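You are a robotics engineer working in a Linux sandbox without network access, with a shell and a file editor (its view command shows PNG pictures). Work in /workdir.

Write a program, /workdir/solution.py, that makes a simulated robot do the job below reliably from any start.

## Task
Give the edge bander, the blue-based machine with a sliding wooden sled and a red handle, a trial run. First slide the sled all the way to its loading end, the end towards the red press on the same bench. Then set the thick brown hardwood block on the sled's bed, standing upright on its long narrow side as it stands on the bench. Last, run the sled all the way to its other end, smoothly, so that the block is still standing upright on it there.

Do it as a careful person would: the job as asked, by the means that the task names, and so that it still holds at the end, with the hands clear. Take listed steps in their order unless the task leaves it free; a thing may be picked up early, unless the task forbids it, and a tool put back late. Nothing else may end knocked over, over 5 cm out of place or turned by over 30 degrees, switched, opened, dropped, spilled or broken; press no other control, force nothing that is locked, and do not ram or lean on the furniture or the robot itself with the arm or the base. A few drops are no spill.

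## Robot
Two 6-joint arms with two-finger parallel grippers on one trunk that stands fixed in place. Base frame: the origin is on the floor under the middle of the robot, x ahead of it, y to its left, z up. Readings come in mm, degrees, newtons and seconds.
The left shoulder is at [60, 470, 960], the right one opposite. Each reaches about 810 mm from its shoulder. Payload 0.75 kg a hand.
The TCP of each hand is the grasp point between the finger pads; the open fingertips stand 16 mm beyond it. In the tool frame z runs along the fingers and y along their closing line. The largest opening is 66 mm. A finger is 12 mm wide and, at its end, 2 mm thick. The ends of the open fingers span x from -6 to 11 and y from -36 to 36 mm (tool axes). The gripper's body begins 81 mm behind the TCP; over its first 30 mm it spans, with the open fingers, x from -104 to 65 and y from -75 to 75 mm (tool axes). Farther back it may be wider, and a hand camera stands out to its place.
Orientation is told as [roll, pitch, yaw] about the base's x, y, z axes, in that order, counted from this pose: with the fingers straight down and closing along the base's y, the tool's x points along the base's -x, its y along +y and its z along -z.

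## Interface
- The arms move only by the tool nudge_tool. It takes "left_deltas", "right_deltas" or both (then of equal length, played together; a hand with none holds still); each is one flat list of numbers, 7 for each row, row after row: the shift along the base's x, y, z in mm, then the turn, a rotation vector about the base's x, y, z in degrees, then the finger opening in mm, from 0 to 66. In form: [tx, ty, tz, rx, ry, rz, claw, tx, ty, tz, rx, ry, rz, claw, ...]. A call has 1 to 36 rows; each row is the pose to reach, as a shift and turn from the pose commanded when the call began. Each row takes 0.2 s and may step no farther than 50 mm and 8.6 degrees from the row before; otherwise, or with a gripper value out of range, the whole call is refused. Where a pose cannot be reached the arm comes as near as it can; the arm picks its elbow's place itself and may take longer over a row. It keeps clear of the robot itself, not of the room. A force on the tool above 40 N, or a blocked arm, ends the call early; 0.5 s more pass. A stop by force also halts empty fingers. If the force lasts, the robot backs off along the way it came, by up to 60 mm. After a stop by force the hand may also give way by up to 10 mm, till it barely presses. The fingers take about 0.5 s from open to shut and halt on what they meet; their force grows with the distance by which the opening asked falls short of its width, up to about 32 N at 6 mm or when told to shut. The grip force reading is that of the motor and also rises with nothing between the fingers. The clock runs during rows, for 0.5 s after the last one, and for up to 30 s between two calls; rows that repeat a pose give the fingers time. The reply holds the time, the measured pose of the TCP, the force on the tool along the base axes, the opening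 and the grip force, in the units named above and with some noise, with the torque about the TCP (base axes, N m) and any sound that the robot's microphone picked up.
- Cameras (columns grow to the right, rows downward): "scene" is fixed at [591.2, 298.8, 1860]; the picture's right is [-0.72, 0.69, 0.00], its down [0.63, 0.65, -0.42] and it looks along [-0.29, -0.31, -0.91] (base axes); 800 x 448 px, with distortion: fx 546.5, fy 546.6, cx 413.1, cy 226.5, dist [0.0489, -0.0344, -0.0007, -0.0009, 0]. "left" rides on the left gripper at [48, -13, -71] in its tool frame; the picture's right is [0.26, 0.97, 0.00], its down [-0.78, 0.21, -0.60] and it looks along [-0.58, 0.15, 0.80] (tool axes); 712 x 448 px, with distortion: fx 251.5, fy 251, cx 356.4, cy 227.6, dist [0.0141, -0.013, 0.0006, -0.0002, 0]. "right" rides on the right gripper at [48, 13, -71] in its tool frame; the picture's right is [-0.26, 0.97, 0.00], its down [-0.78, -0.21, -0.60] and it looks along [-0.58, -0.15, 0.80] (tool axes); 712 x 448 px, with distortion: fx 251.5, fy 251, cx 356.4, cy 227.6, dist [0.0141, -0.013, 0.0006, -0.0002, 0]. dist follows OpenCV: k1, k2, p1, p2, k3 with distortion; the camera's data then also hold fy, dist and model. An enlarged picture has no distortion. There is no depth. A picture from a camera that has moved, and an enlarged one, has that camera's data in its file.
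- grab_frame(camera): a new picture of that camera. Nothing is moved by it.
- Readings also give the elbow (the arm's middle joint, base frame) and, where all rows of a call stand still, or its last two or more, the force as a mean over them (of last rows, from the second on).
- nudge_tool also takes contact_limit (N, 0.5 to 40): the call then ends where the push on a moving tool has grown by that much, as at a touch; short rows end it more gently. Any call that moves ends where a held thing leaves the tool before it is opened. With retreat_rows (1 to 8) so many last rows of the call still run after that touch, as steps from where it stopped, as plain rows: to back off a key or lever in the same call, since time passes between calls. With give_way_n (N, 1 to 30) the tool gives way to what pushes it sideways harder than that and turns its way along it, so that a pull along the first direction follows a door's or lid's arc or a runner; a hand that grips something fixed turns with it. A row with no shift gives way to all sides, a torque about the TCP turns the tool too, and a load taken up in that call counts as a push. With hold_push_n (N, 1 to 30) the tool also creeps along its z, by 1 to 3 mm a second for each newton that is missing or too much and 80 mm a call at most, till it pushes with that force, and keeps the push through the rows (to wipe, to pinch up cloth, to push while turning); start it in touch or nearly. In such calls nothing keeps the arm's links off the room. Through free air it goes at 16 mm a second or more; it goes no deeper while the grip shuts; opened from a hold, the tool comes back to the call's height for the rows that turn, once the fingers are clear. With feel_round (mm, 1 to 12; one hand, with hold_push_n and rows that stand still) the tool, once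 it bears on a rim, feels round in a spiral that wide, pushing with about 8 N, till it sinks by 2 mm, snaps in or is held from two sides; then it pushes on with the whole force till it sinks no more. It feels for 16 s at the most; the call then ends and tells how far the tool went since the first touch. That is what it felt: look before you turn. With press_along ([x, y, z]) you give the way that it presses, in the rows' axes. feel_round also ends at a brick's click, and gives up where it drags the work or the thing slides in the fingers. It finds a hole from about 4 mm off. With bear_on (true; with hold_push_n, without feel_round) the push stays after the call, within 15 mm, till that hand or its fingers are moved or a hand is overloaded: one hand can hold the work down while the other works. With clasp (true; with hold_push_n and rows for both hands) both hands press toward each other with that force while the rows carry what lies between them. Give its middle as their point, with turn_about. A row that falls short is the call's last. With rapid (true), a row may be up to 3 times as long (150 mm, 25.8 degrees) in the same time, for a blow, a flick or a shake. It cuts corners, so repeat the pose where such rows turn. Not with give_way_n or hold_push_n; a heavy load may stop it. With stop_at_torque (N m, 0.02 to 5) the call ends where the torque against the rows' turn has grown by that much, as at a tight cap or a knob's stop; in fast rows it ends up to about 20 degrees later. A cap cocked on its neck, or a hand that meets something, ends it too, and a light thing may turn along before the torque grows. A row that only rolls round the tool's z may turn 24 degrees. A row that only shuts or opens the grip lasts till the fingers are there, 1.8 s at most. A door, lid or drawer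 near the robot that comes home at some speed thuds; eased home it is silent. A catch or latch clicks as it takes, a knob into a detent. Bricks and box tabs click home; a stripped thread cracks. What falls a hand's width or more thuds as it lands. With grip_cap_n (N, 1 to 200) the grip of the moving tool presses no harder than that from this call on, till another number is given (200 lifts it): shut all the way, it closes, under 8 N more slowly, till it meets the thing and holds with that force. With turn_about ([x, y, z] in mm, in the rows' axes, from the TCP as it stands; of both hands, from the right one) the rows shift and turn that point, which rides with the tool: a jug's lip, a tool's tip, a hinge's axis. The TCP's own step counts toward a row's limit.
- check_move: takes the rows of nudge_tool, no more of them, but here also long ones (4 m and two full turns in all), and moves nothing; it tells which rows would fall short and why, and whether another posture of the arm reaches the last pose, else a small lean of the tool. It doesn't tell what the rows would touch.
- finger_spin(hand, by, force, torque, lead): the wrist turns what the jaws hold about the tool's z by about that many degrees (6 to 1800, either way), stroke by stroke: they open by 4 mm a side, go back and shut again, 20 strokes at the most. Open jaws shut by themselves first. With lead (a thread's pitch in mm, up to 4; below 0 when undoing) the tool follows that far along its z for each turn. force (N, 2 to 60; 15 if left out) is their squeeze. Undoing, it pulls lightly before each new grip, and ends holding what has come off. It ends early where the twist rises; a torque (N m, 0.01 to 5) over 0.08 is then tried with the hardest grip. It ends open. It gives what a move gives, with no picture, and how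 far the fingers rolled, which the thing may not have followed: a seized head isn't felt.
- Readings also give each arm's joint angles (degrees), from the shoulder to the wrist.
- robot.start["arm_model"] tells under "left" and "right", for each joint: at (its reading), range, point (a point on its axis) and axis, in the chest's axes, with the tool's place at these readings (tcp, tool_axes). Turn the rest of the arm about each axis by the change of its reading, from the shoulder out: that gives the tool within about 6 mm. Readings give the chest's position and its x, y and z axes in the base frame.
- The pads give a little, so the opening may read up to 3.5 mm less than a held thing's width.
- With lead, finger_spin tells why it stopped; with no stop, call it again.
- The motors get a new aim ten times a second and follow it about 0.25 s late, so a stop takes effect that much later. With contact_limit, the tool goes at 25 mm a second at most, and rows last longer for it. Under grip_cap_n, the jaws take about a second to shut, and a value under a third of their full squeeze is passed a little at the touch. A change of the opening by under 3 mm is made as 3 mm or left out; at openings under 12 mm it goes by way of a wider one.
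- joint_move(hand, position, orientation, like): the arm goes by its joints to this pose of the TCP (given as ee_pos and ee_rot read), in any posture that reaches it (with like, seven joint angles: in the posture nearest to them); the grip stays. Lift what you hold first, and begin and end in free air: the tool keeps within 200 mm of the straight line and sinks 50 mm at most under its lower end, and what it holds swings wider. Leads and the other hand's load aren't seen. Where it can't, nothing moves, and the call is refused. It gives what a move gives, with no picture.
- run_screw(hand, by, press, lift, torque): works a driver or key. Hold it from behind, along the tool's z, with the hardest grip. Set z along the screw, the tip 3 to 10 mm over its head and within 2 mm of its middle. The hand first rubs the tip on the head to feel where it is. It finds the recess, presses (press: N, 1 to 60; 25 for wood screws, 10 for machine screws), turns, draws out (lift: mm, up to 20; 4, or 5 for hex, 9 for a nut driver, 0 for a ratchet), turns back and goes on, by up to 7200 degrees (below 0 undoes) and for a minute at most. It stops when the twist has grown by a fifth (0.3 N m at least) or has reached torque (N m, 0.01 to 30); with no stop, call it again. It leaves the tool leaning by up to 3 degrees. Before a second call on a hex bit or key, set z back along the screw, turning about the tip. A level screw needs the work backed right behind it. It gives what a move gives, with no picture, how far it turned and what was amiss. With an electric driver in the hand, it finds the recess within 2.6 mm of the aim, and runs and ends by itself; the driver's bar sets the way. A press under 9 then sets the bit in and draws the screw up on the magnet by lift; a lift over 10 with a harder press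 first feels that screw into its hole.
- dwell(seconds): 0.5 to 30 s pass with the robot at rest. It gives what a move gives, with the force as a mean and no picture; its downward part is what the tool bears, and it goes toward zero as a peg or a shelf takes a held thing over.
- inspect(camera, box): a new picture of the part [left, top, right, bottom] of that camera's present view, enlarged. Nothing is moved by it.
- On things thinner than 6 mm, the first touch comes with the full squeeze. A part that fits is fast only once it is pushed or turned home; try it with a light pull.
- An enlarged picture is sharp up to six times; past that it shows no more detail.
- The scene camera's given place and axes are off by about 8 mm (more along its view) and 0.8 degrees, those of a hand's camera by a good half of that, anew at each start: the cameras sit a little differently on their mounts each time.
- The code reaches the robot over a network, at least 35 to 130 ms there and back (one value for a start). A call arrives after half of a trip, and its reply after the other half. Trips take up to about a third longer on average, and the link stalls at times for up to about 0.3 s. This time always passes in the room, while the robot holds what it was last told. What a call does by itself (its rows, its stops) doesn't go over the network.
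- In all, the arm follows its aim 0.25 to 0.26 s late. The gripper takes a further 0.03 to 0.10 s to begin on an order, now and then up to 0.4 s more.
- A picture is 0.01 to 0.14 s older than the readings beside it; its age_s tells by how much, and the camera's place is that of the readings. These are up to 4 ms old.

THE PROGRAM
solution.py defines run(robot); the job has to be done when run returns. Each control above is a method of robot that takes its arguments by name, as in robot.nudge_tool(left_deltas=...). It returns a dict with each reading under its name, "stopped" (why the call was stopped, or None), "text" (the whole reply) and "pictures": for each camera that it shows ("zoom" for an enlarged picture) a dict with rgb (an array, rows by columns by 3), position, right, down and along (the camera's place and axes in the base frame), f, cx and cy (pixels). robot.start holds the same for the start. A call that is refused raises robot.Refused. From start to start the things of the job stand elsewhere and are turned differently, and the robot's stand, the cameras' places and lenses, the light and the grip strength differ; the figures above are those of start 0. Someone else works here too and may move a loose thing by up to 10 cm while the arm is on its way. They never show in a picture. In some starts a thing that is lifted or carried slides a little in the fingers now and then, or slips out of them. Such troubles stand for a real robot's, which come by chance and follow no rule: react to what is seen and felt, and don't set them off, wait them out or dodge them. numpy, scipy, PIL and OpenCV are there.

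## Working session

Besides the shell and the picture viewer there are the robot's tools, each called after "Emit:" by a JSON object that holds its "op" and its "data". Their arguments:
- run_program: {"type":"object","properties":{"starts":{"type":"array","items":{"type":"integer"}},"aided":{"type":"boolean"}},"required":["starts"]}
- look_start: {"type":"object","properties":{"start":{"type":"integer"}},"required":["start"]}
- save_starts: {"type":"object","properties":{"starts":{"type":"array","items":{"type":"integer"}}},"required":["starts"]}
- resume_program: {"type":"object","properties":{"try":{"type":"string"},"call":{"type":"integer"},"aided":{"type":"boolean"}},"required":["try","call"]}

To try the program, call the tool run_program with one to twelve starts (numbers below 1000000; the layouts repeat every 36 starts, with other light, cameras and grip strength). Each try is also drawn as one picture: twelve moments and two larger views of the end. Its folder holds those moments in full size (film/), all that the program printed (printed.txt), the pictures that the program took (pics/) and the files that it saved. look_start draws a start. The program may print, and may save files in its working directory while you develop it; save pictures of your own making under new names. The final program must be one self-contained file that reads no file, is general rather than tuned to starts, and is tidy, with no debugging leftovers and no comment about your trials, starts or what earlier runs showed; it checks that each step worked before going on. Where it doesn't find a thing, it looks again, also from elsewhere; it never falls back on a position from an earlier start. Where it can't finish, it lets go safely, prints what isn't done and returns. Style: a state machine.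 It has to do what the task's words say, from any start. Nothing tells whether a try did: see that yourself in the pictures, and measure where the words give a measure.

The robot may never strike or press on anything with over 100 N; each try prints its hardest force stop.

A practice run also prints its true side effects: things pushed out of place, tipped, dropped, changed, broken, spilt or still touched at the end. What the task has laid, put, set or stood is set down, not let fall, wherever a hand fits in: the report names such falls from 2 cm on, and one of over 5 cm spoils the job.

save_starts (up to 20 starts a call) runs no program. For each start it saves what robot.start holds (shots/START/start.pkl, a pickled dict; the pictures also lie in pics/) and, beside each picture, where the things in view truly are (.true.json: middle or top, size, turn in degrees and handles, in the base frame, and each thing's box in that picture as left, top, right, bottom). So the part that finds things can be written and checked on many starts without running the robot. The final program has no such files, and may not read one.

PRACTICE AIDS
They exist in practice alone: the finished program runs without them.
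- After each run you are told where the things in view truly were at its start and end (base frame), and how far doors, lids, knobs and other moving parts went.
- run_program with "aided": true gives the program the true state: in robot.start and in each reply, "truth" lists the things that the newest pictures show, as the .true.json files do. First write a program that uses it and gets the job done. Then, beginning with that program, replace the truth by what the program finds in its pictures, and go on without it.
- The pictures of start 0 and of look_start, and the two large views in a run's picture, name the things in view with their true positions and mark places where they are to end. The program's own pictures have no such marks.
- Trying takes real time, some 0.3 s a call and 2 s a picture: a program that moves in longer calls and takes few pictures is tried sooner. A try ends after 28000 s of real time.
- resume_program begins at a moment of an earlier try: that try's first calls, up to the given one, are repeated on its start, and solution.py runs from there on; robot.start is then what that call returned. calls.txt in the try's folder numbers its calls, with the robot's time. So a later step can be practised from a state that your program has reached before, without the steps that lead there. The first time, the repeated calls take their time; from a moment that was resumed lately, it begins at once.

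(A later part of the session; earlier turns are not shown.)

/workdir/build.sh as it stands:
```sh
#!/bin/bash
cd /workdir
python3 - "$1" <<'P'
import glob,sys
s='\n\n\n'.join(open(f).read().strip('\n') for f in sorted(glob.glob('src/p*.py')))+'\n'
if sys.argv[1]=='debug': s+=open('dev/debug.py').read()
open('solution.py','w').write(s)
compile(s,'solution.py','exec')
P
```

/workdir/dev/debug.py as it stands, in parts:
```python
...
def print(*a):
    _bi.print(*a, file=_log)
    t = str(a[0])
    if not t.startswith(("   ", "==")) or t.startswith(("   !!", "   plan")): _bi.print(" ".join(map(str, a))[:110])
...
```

View /workdir/dev/ends_036.png

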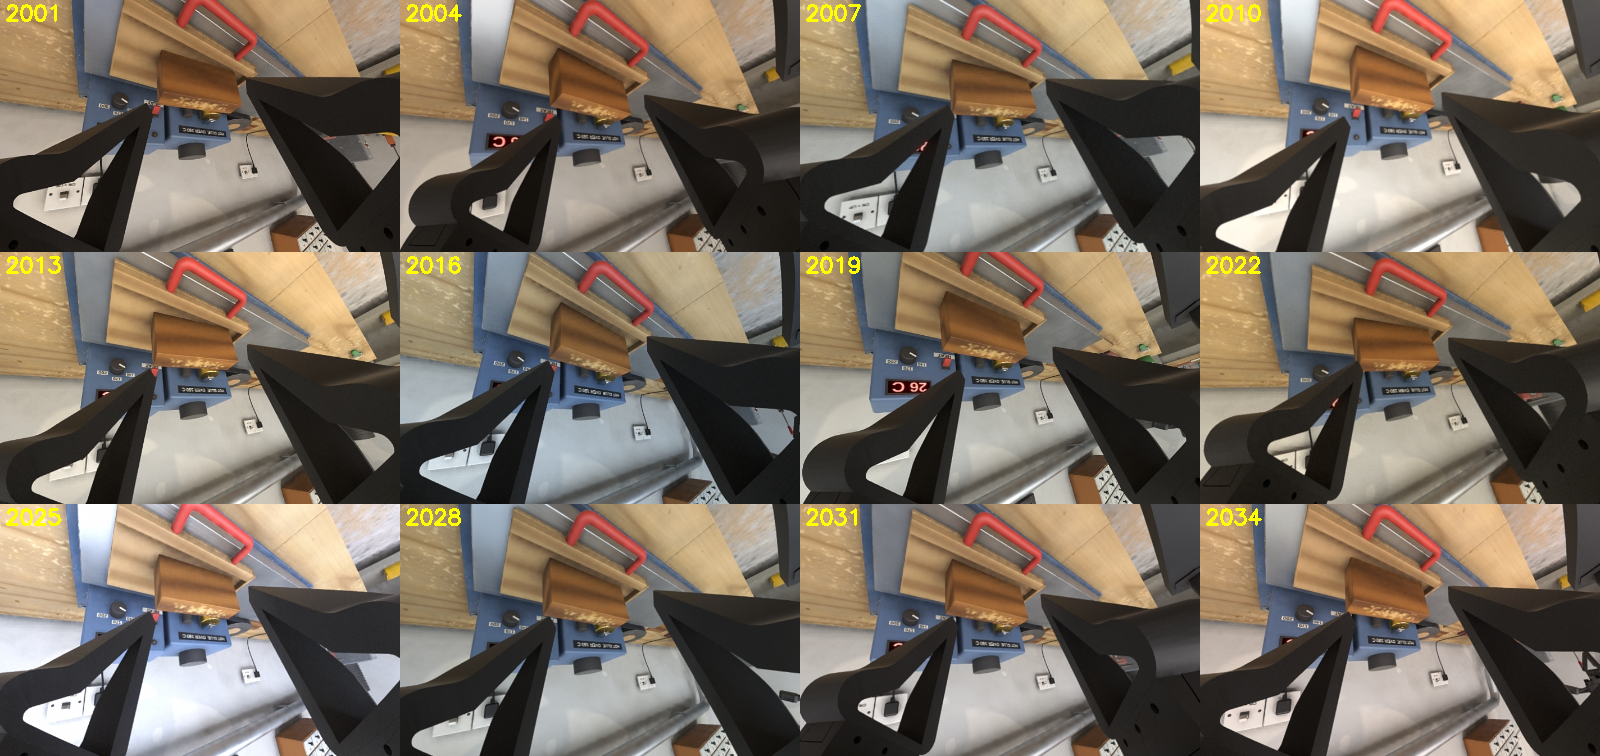

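```bash
cd /workdir && python3 - <<'P'
import glob,cv2,numpy as np
rows={2004:['pics/043_left.png',None,'pics/033_scene.png','pics/053_scene.png'],
2019:['pics/046_left.png','pics/049_left.png','pics/029_scene.png','pics/057_scene.png'],
2022:['pics/042_left.png','pics/045_left.png','pics/031_scene.png','pics/070_scene.png'],
2034:['pics/041_left.png','pics/045_left.png','pics/028_scene.png','pics/069_scene.png']}
names=['at grip','after lift','scene before','scene after']
out=[]
for s,fs in rows.items():
    r=[]
    for f,n in zip(fs,names):
        im=np.zeros((252,400,3),np.uint8) if f is None else cv2.resize(cv2.imread(f'runs/036_start{s}/{f}'),(400,252))
        cv2.putText(im,f'{s} {n}',(5,20),0,0.6,(0,255,255),2); r.append(im)
    out.append(np.hstack(r))
cv2.imwrite('dev/lifts_036.png',np.vstack(out))
P
for s in 2001 2025 2010; do echo "== $s"; awk '{printf "%s:%s%s ", $1,$2,($4=="grab_frame"?"P":($4=="check_move"?"C":""))}' runs/036_start$s/calls.txt; echo; done; cat runs/036_start2004/pics/043_left.json | head -c 600
```

```text
== 2001
1:0.7P 2:6.2 3:6.2P 4:10.4 5:10.4P 6:14.6 7:14.7P 8:17.9 9:19.4 10:23.4 11:24.7 12:26.1 13:27.4 14:29.1 15:31.4 16:34.2 17:34.2P 18:38.3 19:38.3P 20:41.6 21:41.7P 22:49.4P 23:56.3P 24:62.1C 25:65.5 26:65.5P 27:69.6 28:69.7P 29:72.4 30:72.4P 31:76.3 32:77.9 33:77.9P 34:80.5 35:82.1 36:82.2P 37:84.6 38:84.6P 39:89.6 40:89.7P 41:93.2 42:93.2P 43:96.7 44:98.0 45:99.4 46:100.7 47:102.1 48:102.1P 49:105.1 50:106.5 51:107.8 52:109.2 53:109.2P 54:111.8 55:114.8 56:119.3 57:119.4P 58:126.5 59:129.0 60:129.0P 61:132.5 62:134.1 63:141.2 64:142.6 65:143.9 66:145.3 67:146.6 68:148.0 69:150.4 70:153.1 71:153.2P 72:156.6 73:156.7P 74:164.8 
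== 2025
1:0.5P 2:6.6 3:6.7P 4:10.9 5:11.0P 6:14.9 7:15.0P 8:18.1 9:19.7 10:23.6 11:25.0 12:26.4 13:27.8 14:29.2 15:30.8 16:32.4 17:35.2 18:35.3P 19:39.1 20:39.1P 21:42.6 22:42.7P 23:50.4P 24:58.2P 25:65.9C 26:70.8 27:70.8P 28:75.0 29:75.1P 30:77.4 31:77.5P 32:81.6 33:83.2 34:83.3P 35:86.0 36:87.6 37:87.7P 38:90.3 39:90.4P 40:94.2 41:94.4P 42:97.8 43:97.9P 44:101.5 45:102.9 46:104.3 47:105.8 48:107.2 49:108.6 50:110.0 51:111.4 52:112.8 53:114.2 54:114.3P 55:117.4 56:120.4 57:125.2 58:125.3P 59:135.9 60:138.5 61:138.6P 62:141.9 63:143.5 64:150.7 65:152.2 66:153.6 67:155.0 68:156.4 69:157.8 70:160.7 71:163.5 72:163.6P 73:167.3 74:167.4P 75:175.5 
== 2010
1:1.1P 2:6.8 3:6.9P 4:10.7 5:10.8P 6:14.0 7:14.0P 8:17.3 9:19.0 10:22.8 11:24.1 12:25.5 13:26.8 14:28.4 15:29.7 16:31.1 17:33.5 18:36.2 19:36.3P 20:40.1 21:40.1P 22:43.2 23:43.2P 24:50.8P 25:56.9P 26:66.2 27:66.2P 28:70.3C 29:72.8 30:72.9P 31:76.7 32:76.8P 33:79.2 34:79.3P 35:83.3 36:85.1 37:86.6 38:86.7P 39:89.3 40:90.9 41:90.9P 42:93.5 43:93.6P 44:97.6 45:97.7P 46:101.9 47:102.0P 48:106.2 49:107.6 50:109.0 51:110.3 52:111.7 53:111.7P 54:114.3 55:115.7 56:117.1 57:118.4 58:119.8 59:121.1 60:122.5 61:123.8 62:125.2 63:126.5 64:127.9 65:129.2 66:129.3P 67:133.2 68:136.2 69:140.9 70:141.0P 71:149.4 72:152.0 73:152.1P 74:155.1 75:156.6 76:163.8 77:165.1 78:166.5 79:167.8 80:169.2 81:170.6 82:172.9 83:175.8 84:175.9P 85:179.5 86:179.6P 87:186.3 
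{"position": [474.9, 186.6, 925.0], "right": [-0.9393, 0.3044, -0.1581], "down": [-0.0702, 0.2806, 0.9573], "along": [0.3358, 0.9103, -0.2423], "f": 251.5, "cx": 356.4, "cy": 227.6, "fy": 251.0, "dist": [0.0141, -0.013, 0.0006, -0.0002, 0], "model": "radial", "age_s": 0.066}
```

View /workdir/dev/lifts_036.png

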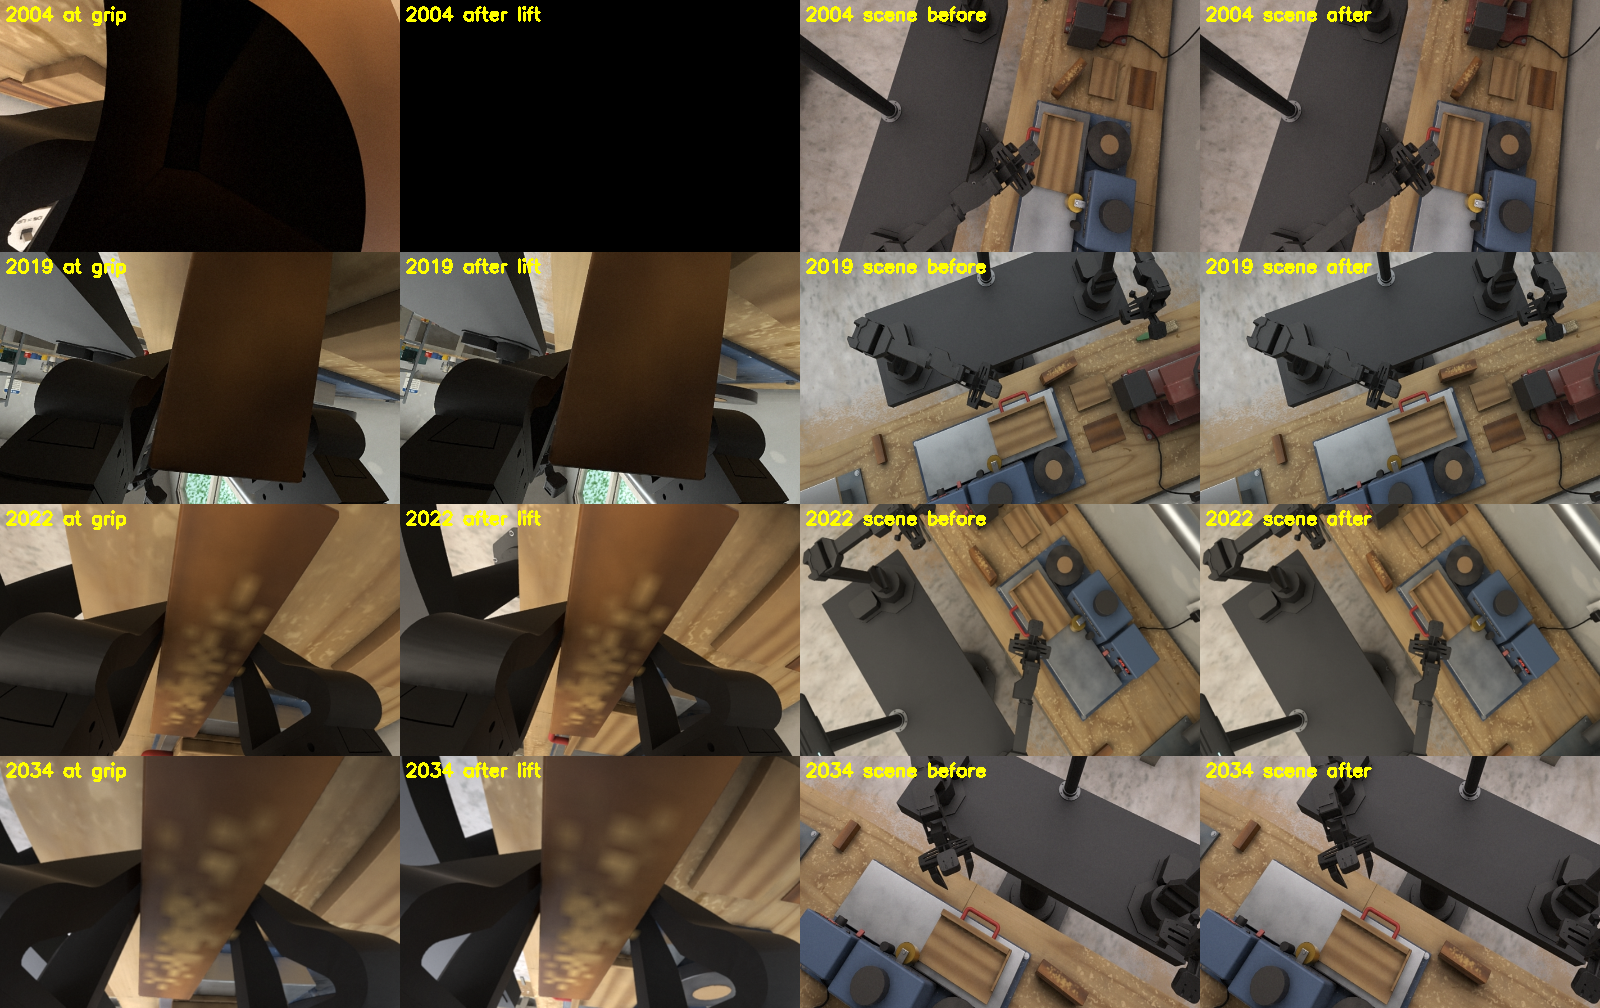

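```bash
cd /workdir && cmp solution.py dev/clean_036.py && cat > solution.py <<'P'
def run(robot):
    s = robot.start
    print("PROBE stopped:", s.get("stopped"))
    for k in ("clock", "left_ee_pos", "left_width", "left_contact_force", "right_ee_pos", "right_contact_force"):
        print("PROBE", k, s.get(k))
    print("PROBE text:", [l for l in s["text"].splitlines() if not l.startswith(("left_", "right_", "chest", "clock"))][:6])
P
```

```text
(no output)
```

Emit:
{"op": "resume_program", "data": {"try": "runs/036_start2022", "call": 37}}

```text
start 2022: the program ran to its end; ended at 92 s after 0 calls; force stops 0; side effects: vice block is still touched; bander sled was not taken as far as it goes; picture: runs/037_start2022/film.png
truly, at the start (base frame, mm): bander sled middle [546.0, -126.0, 909.0], slid to 120.0 (shut 0.0, open 280.0); hardwood block middle [458.0, 280.0, 892.0], turned 92.0 degrees; bander sled bed top [574.0, -133.0, 910.0], turned -90.0 degrees; glue roller middle [650.0, -162.0, 936.0], turned to -0.0 degrees (shut 0.0, open 360.0); glue roller arm middle [672.0, -162.0, 967.0], slid to -0.0 (shut 0.0, open 30.0); bander heater switch middle [672.0, -318.0, 955.0], turned to -24.0 degrees (shut -24.0, open 24.0)
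truly, at the end (base frame, mm): bander sled middle [546.0, -6.0, 909.0], slid to 0.0 (shut 0.0, open 280.0); hardwood block middle [430.0, 272.0, 958.0], turned 88.0 degrees; bander sled bed top [574.0, -13.0, 910.0], turned -90.0 degrees; press heater switch middle [522.0, 505.0, 915.0], turned to -24.0 degrees (shut -24.0, open 24.0); glue roller middle [650.0, -162.0, 936.0], turned to -0.0 degrees (shut 0.0, open 360.0); glue roller arm middle [672.0, -162.0, 967.0], slid to -0.0 (shut 0.0, open 30.0); plywood core middle [713.0, 330.0, 859.0], turned -90.0 degrees; bander heater switch middle [672.0, -318.0, 955.0], turned to -24.0 degrees (shut -24.0, open 24.0); glue heat dial middle [672.0, -395.0, 950.0], turned to -0.0 degrees (shut 0.0, open 120.0)
truly, parts that move: bander sled slides from 0 (shut) to 280 (open) mm: 120 at the start, -0 to 120.2 on the way, 0 at the end; glue roller turns from 0 (shut) to 360 (open) degrees: -0 at the start, -0 to -0 on the way, -0 at the end; glue roller arm slides from 0 (shut) to 30 (open) mm: -0 at the start, -0 to -0 on the way, -0 at the end; bander heater switch turns from -24 (shut) to 24 (open) degrees: -24 at the start, -24 to -24 on the way, -24 at the end; press heater switch turns from -24 (shut) to 24 (open) degrees: -24 at the start, -24 to -24 on the way, -24 at the end; glue heat dial turns from 0 (shut) to 120 (open) degrees: -0 at the start, -0 to -0 on the way, -0 at the end
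PROBE stopped: None
PROBE clock 92.0
PROBE left_ee_pos [430.0, 287.4, 971.8]
PROBE left_width 39.5
PROBE left_contact_force [19.3, -7.7, -1.0]
PROBE right_ee_pos [428.2, -90.4, 1071.0]
PROBE right_contact_force [3.6, 3.9, 0.8]
PROBE text: ["left joints allow a turn about the tool's z of: [110.0, -230.0]"]
```

Emit:
{"op": "resume_program", "data": {"try": "runs/036_start2034", "call": 37}}

```text
start 2034: the program ran to its end; ended at 87 s after 0 calls; force stops 0; side effects: vice block is still touched; bander sled was not taken as far as it goes; picture: runs/038_start2034/film.png
truly, at the start (base frame, mm): bander sled middle [496.0, -177.0, 909.0], slid to 120.0 (shut 0.0, open 280.0); hardwood block middle [436.0, 246.0, 892.0], turned -96.0 degrees; bander sled bed top [524.0, -183.0, 910.0], turned -90.0 degrees; glue roller middle [600.0, -212.0, 936.0], turned to -0.0 degrees (shut 0.0, open 360.0); glue roller arm middle [622.0, -212.0, 967.0], slid to -0.0 (shut 0.0, open 30.0); bander heater switch middle [622.0, -368.0, 955.0], turned to -24.0 degrees (shut -24.0, open 24.0)
truly, at the end (base frame, mm): bander sled middle [496.0, -57.0, 909.0], slid to 0.0 (shut 0.0, open 280.0); hardwood block middle [382.0, 233.0, 963.0], turned -93.0 degrees; bander sled bed top [524.0, -63.0, 910.0], turned -90.0 degrees; glue roller middle [600.0, -212.0, 936.0], turned to -0.0 degrees (shut 0.0, open 360.0); glue roller arm middle [622.0, -212.0, 967.0], slid to -0.0 (shut 0.0, open 30.0); plywood core middle [642.0, 280.0, 859.0], turned -90.0 degrees; bander heater switch middle [622.0, -368.0, 955.0], turned to -24.0 degrees (shut -24.0, open 24.0); glue heat dial middle [622.0, -445.0, 950.0], turned to -0.0 degrees (shut 0.0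, open 120.0); teak veneer panel middle [812.0, 280.0, 852.0], turned -90.0 degrees
truly, parts that move: bander sled slides from 0 (shut) to 280 (open) mm: 120 at the start, -0 to 120 on the way, 0 at the end; glue roller turns from 0 (shut) to 360 (open) degrees: -0 at the start, -0 to -0 on the way, -0 at the end; glue roller arm slides from 0 (shut) to 30 (open) mm: -0 at the start, -0 to -0 on the way, -0 at the end; bander heater switch turns from -24 (shut) to 24 (open) degrees: -24 at the start, -24 to -24 on the way, -24 at the end; glue heat dial turns from 0 (shut) to 120 (open) degrees: -0 at the start, -0 to -0 on the way, -0 at the end; press platen slides from 0 (shut) to 60 (open) mm: 0 at the start, 0 to 0 on the way, 0 at the end
PROBE stopped: None
PROBE clock 87.0
PROBE left_ee_pos [378.9, 244.5, 978.4]
PROBE left_width 39.5
PROBE left_contact_force [17.2, -10.2, -0.1]
PROBE right_ee_pos [372.3, -142.8, 1081.6]
PROBE right_contact_force [1.9, 3.5, 1.2]
PROBE text: ["left joints allow a turn about the tool's z of: [120.0, -230.0]"]
```

Emit:
{"op": "resume_program", "data": {"try": "runs/036_start2019", "call": 40}}

```text
start 2019: the program ran to its end; ended at 94 s after 0 calls; force stops 0; side effects: bander sled was not taken as far as it goes; hardwood block was let fall 4 cm into its place; picture: runs/039_start2019/film.png
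truly, at the start (base frame, mm): bander sled middle [446.0, -177.0, 909.0], slid to 120.0 (shut 0.0, open 280.0); hardwood block middle [311.0, 168.0, 892.0], turned -83.0 degrees; bander sled bed top [474.0, -183.0, 910.0], turned -90.0 degrees; glue roller middle [550.0, -212.0, 936.0], turned to -0.0 degrees (shut 0.0, open 360.0); glue roller arm middle [572.0, -212.0, 967.0], slid to -0.0 (shut 0.0, open 30.0); bander heater switch middle [572.0, -368.0, 955.0], turned to -24.0 degrees (shut -24.0, open 24.0); glue heat dial middle [572.0, -445.0, 950.0], turned to -0.0 degrees (shut 0.0, open 120.0); plywood core middle [433.0, 280.0, 859.0], turned -90.0 degrees; teak veneer panel middle [603.0, 280.0, 852.0], turned -90.0 degrees
truly, at the end (base frame, mm): bander sled middle [446.0, -57.0, 909.0], slid to 0.0 (shut 0.0, open 280.0); hardwood block middle [308.0, 165.0, 892.0], turned -93.0 degrees; bander sled bed top [474.0, -63.0, 910.0], turned -90.0 degrees; plywood core middle [433.0, 280.0, 859.0], turned -90.0 degrees; glue roller middle [550.0, -212.0, 936.0], turned to -0.0 degrees (shut 0.0, open 360.0); glue roller arm middle [572.0, -212.0, 967.0], slid to -0.0 (shut 0.0, open 30.0); press heater switch middle [422.0, 455.0, 915.0], turned to -24.0 degrees (shut -24.0, open 24.0); teak veneer panel middle [603.0, 280.0, 852.0], turned -90.0 degrees; bander heater switch middle [572.0, -368.0, 955.0], turned to -24.0 degrees (shut -24.0, open 24.0); glue heat dial middle [572.0, -445.0, 950.0], turned to -0.0 degrees (shut 0.0, open 120.0)
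truly, parts that move: bander sled slides from 0 (shut) to 280 (open) mm: 120 at the start, -0 to 120 on the way, 0 at the end; glue roller turns from 0 (shut) to 360 (open) degrees: -0 at the start, -0 to -0 on the way, -0 at the end; glue roller arm slides from 0 (shut) to 30 (open) mm: -0 at the start, -0 to -0 on the way, -0 at the end; bander heater switch turns from -24 (shut) to 24 (open) degrees: -24 at the start, -24 to -24 on the way, -24 at the end; glue heat dial turns from 0 (shut) to 120 (open) degrees: -0 at the start, -0 to -0 on the way, -0 at the end; press heater switch turns from -24 (shut) to 24 (open) degrees: -24 at the start, -24 to -24 on the way, -24 at the end; press platen slides from 0 (shut) to 60 (open) mm: 0 at the start, 0 to 0 on the way, 0 at the end; press wheel turns from 0 (shut) to 1080 (open) degrees: 0 at the start, 0 to 0 on the way, 0 at the end
PROBE stopped: stopped in row 5 (left hand): the held thing left the tool; the commanded pose is now the measured one
PROBE clock 93.8
PROBE left_ee_pos [306.7, 183.0, 1003.4]
PROBE left_width 0.0
PROBE left_contact_force [3.4, -0.9, 2.5]
PROBE right_ee_pos [330.0, -132.3, 1088.2]
PROBE right_contact_force [0.4, -1.6, -0.7]
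PROBE text: ["left joints allow a turn about the tool's z of: [90.0, -260.0]", 'stopped in row 5 (left hand): the held thing left the tool; the commanded pose is now the measured one']
```

Emit:
{"op": "resume_program", "data": {"try": "runs/036_start2004", "call": 37}}

```text
start 2004: the program ran to its end; ended at 92 s after 0 calls; force stops 0; side effects: vice block was dropped, not set down; bander sled was not taken as far as it goes; hardwood block was let fall 5 cm into its place; picture: runs/040_start2004/film.png
truly, at the start (base frame, mm): bander sled middle [496.0, -127.0, 909.0], slid to 120.0 (shut 0.0, open 280.0); hardwood block middle [515.0, 278.0, 892.0], turned 58.0 degrees; bander sled bed top [524.0, -133.0, 910.0], turned -90.0 degrees; glue roller middle [600.0, -162.0, 936.0], turned to -0.0 degrees (shut 0.0, open 360.0); glue roller arm middle [622.0, -162.0, 967.0], slid to -0.0 (shut 0.0, open 30.0); bander heater switch middle [622.0, -318.0, 955.0], turned to -24.0 degrees (shut -24.0, open 24.0); glue heat dial middle [622.0, -395.0, 950.0], turned to -0.0 degrees (shut 0.0, open 120.0)
truly, at the end (base frame, mm): bander sled middle [496.0, -7.0, 909.0], slid to 0.0 (shut 0.0, open 280.0); hardwood block middle [504.0, 275.0, 892.0], turned 65.0 degrees; bander sled bed top [524.0, -13.0, 910.0], turned -90.0 degrees; plywood core middle [667.0, 330.0, 859.0], turned -90.0 degrees; press heater switch middle [472.0, 505.0, 915.0], turned to -24.0 degrees (shut -24.0, open 24.0); glue roller middle [600.0, -162.0, 936.0], turned to -0.0 degrees (shut 0.0, open 360.0); glue roller arm middle [622.0, -162.0, 967.0], slid to -0.0 (shut 0.0, open 30.0); bander heater switch middle [622.0, -318.0, 955.0], turned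 to -24.0 degrees (shut -24.0, open 24.0); teak veneer panel middle [837.0, 330.0, 852.0], turned -90.0 degrees; laminate press cord middle [817.0, 485.0, 909.0]
truly, parts that move: bander sled slides from 0 (shut) to 280 (open) mm: 120 at the start, -0 to 120 on the way, 0 at the end; glue roller turns from 0 (shut) to 360 (open) degrees: -0 at the start, -0 to -0 on the way, -0 at the end; glue roller arm slides from 0 (shut) to 30 (open) mm: -0 at the start, -0 to -0 on the way, -0 at the end; bander heater switch turns from -24 (shut) to 24 (open) degrees: -24 at the start, -24 to -24 on the way, -24 at the end; glue heat dial turns from 0 (shut) to 120 (open) degrees: -0 at the start, -0 to -0 on the way, -0 at the end; press heater switch turns from -24 (shut) to 24 (open) degrees: -24 at the start, -24 to -24 on the way, -24 at the end
PROBE stopped: stopped in row 6 (left hand): the held thing left the tool; the commanded pose is now the measured one
PROBE clock 91.6
PROBE left_ee_pos [504.6, 265.1, 974.3]
PROBE left_width 0.0
PROBE left_contact_force [2.4, -2.0, 0.8]
PROBE right_ee_pos [385.2, -89.4, 1081.4]
PROBE right_contact_force [-1.2, -1.4, -1.8]
PROBE text: ["left joints allow a turn about the tool's z of: [270.0, -70.0]", 'stopped in row 6 (left hand): the held thing left the tool; the commanded pose is now the measured one']
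```

Emit:
{"op": "resume_program", "data": {"try": "runs/036_start2001", "call": 14}}

```text
start 2001: the program ran to its end; ended at 29 s after 0 calls; force stops 1, the hardest at 40 N; side effects: bander sled is still touched; bander sled was not taken as far as it goes; picture: runs/041_start2001/film.png
truly, at the start (base frame, mm): bander sled middle [546.0, -127.0, 909.0], slid to 120.0 (shut 0.0, open 280.0); hardwood block middle [426.0, 357.0, 892.0], turned -59.0 degrees; bander sled bed top [574.0, -133.0, 910.0], turned -90.0 degrees; glue roller middle [650.0, -162.0, 936.0], turned to -0.0 degrees (shut 0.0, open 360.0); glue roller arm middle [672.0, -162.0, 967.0], slid to -0.0 (shut 0.0, open 30.0); bander heater switch middle [672.0, -318.0, 955.0], turned to -24.0 degrees (shut -24.0, open 24.0); glue heat dial middle [672.0, -395.0, 950.0], turned to -0.0 degrees (shut 0.0, open 120.0)
truly, at the end (base frame, mm): bander sled middle [546.0, -7.0, 909.0], slid to -0.0 (shut 0.0, open 280.0); hardwood block middle [426.0, 357.0, 892.0], turned -59.0 degrees; bander sled bed top [574.0, -13.0, 910.0], turned -90.0 degrees; press heater switch middle [522.0, 505.0, 915.0], turned to -24.0 degrees (shut -24.0, open 24.0); glue roller middle [650.0, -162.0, 936.0], turned to -0.0 degrees (shut 0.0, open 360.0); glue roller arm middle [672.0, -162.0, 967.0], slid to -0.0 (shut 0.0, open 30.0); plywood core middle [709.0, 330.0, 859.0], turned -90.0 degrees; bander heater switch middle [672.0, -318.0, 955.0], turned to -24.0 degrees (shut -24.0, open 24.0); glue heat dial middle [672.0, -395.0, 950.0], turned to -0.0 degrees (shut 0.0, open 120.0); glue brush middle [404.0, 720.0, 858.0], turned -90.0 degrees; press platen middle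 [654.0, 720.0, 970.0], slid to 0.0 (shut 0.0, open 60.0)
truly, parts that move: bander sled slides from 0 (shut) to 280 (open) mm: 120 at the start, -0 to 120.3 on the way, -0 at the end; glue roller turns from 0 (shut) to 360 (open) degrees: -0 at the start, -0 to -0 on the way, -0 at the end; glue roller arm slides from 0 (shut) to 30 (open) mm: -0 at the start, -0 to -0 on the way, -0 at the end; bander heater switch turns from -24 (shut) to 24 (open) degrees: -24 at the start, -24 to -24 on the way, -24 at the end; glue heat dial turns from 0 (shut) to 120 (open) degrees: -0 at the start, -0 to -0 on the way, -0 at the end; press heater switch turns from -24 (shut) to 24 (open) degrees: -24 at the start, -24 to -24 on the way, -24 at the end; press platen slides from 0 (shut) to 60 (open) mm: 0 at the start, 0 to 0 on the way, 0 at the end
PROBE stopped: stopped in row 4 (right hand): the force on the tool passed its limit at 40 N (the readings are from after the stop); the commanded pose is now the measured one
PROBE clock 29.1
PROBE left_ee_pos [436.1, 350.8, 1063.8]
PROBE left_width 66.0
PROBE left_contact_force [-1.6, 0.2, -1.7]
PROBE right_ee_pos [445.5, -39.1, 916.9]
PROBE right_contact_force [-7.7, -10.1, -3.0]
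PROBE text: ["right joints allow a turn about the tool's z of: [200.0, -140.0]", 'stops so far: 1, the hardest at 40 N', 'stopped in row 4 (right hand): the force on the tool passed its limit at 40 N (the readings are from after the stop); the commanded pose is now the measured one']
```

Emit:
{"op": "resume_program", "data": {"try": "runs/036_start2025", "call": 15}}

```text
start 2025: the program ran to its end; ended at 31 s after 0 calls; force stops 1, the hardest at 40 N; side effects: bander sled is still touched; bander sled was not taken as far as it goes; picture: runs/042_start2025/film.png
truly, at the start (base frame, mm): bander sled middle [546.0, -127.0, 909.0], slid to 120.0 (shut 0.0, open 280.0); hardwood block middle [411.0, 216.0, 892.0], turned 72.0 degrees; bander sled bed top [574.0, -133.0, 910.0], turned -90.0 degrees; glue roller middle [650.0, -162.0, 936.0], turned to -0.0 degrees (shut 0.0, open 360.0); glue roller arm middle [672.0, -162.0, 967.0], slid to -0.0 (shut 0.0, open 30.0); bander heater switch middle [672.0, -318.0, 955.0], turned to -24.0 degrees (shut -24.0, open 24.0); glue heat dial middle [672.0, -395.0, 950.0], turned to -0.0 degrees (shut 0.0, open 120.0); plywood core middle [614.0, 296.0, 859.0], turned -90.0 degrees
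truly, at the end (base frame, mm): bander sled middle [546.0, -7.0, 909.0], slid to -0.0 (shut 0.0, open 280.0); hardwood block middle [411.0, 216.0, 892.0], turned 72.0 degrees; bander sled bed top [574.0, -13.0, 910.0], turned -90.0 degrees; glue roller middle [650.0, -162.0, 936.0], turned to -0.0 degrees (shut 0.0, open 360.0); press heater switch middle [522.0, 505.0, 915.0], turned to -24.0 degrees (shut -24.0, open 24.0); glue roller arm middle [672.0, -162.0, 967.0], slid to -0.0 (shut 0.0, open 30.0); plywood core middle [614.0, 296.0, 859.0], turned -90.0 degrees; bander heater switch middle [672.0, -318.0, 955.0], turned to -24.0 degrees (shut -24.0, open 24.0); teak veneer panel middle [784.0, 296.0, 852.0], turned -90.0 degrees; glue brush middle [404.0, 720.0, 858.0], turned -90.0 degrees; press platen middle [654.0, 720.0, 970.0], slid to 0.0 (shut 0.0, open 60.0)
truly, parts that move: bander sled slides from 0 (shut) to 280 (open) mm: 120 at the start, -0 to 121.2 on the way, -0 at the end; glue roller turns from 0 (shut) to 360 (open) degrees: -0 at the start, -0 to -0 on the way, -0 at the end; glue roller arm slides from 0 (shut) to 30 (open) mm: -0 at the start, -0 to -0 on the way, -0 at the end; bander heater switch turns from -24 (shut) to 24 (open) degrees: -24 at the start, -24 to -24 on the way, -24 at the end; glue heat dial turns from 0 (shut) to 120 (open) degrees: -0 at the start, -0 to -0 on the way, -0 at the end; press heater switch turns from -24 (shut) to 24 (open) degrees: -24 at the start, -24 to -24 on the way, -24 at the end; press platen slides from 0 (shut) to 60 (open) mm: 0 at the start, 0 to 0 on the way, 0 at the end
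PROBE stopped: stopped in row 4 (right hand): the force on the tool passed its limit at 40 N (the readings are from after the stop); the commanded pose is now the measured one
PROBE clock 30.8
PROBE left_ee_pos [424.1, 350.3, 1071.1]
PROBE left_width 65.9
PROBE left_contact_force [1.1, 0.6, 0.4]
PROBE right_ee_pos [443.4, -32.9, 917.9]
PROBE right_contact_force [-2.9, -1.3, 0.9]
PROBE text: ["right joints allow a turn about the tool's z of: [200.0, -140.0]", 'stops so far: 1, the hardest at 40 N', 'stopped in row 4 (right hand): the force on the tool passed its limit at 40 N (the readings are from after the stop); the commanded pose is now the measured one']
```

```bash
cd /workdir && ./build.sh && cmp solution.py dev/clean_036.py && cmp solution.py runs/036_start2001/solution.py && echo "restored: identical to the file of run 036" && grep -n -i "probe\|truth\|open(\|imread\|pickle\|imwrite" solution.py; tail -3 solution.py
```

```text
restored: identical to the file of run 036

def run(robot):
    Job(robot).run()
```

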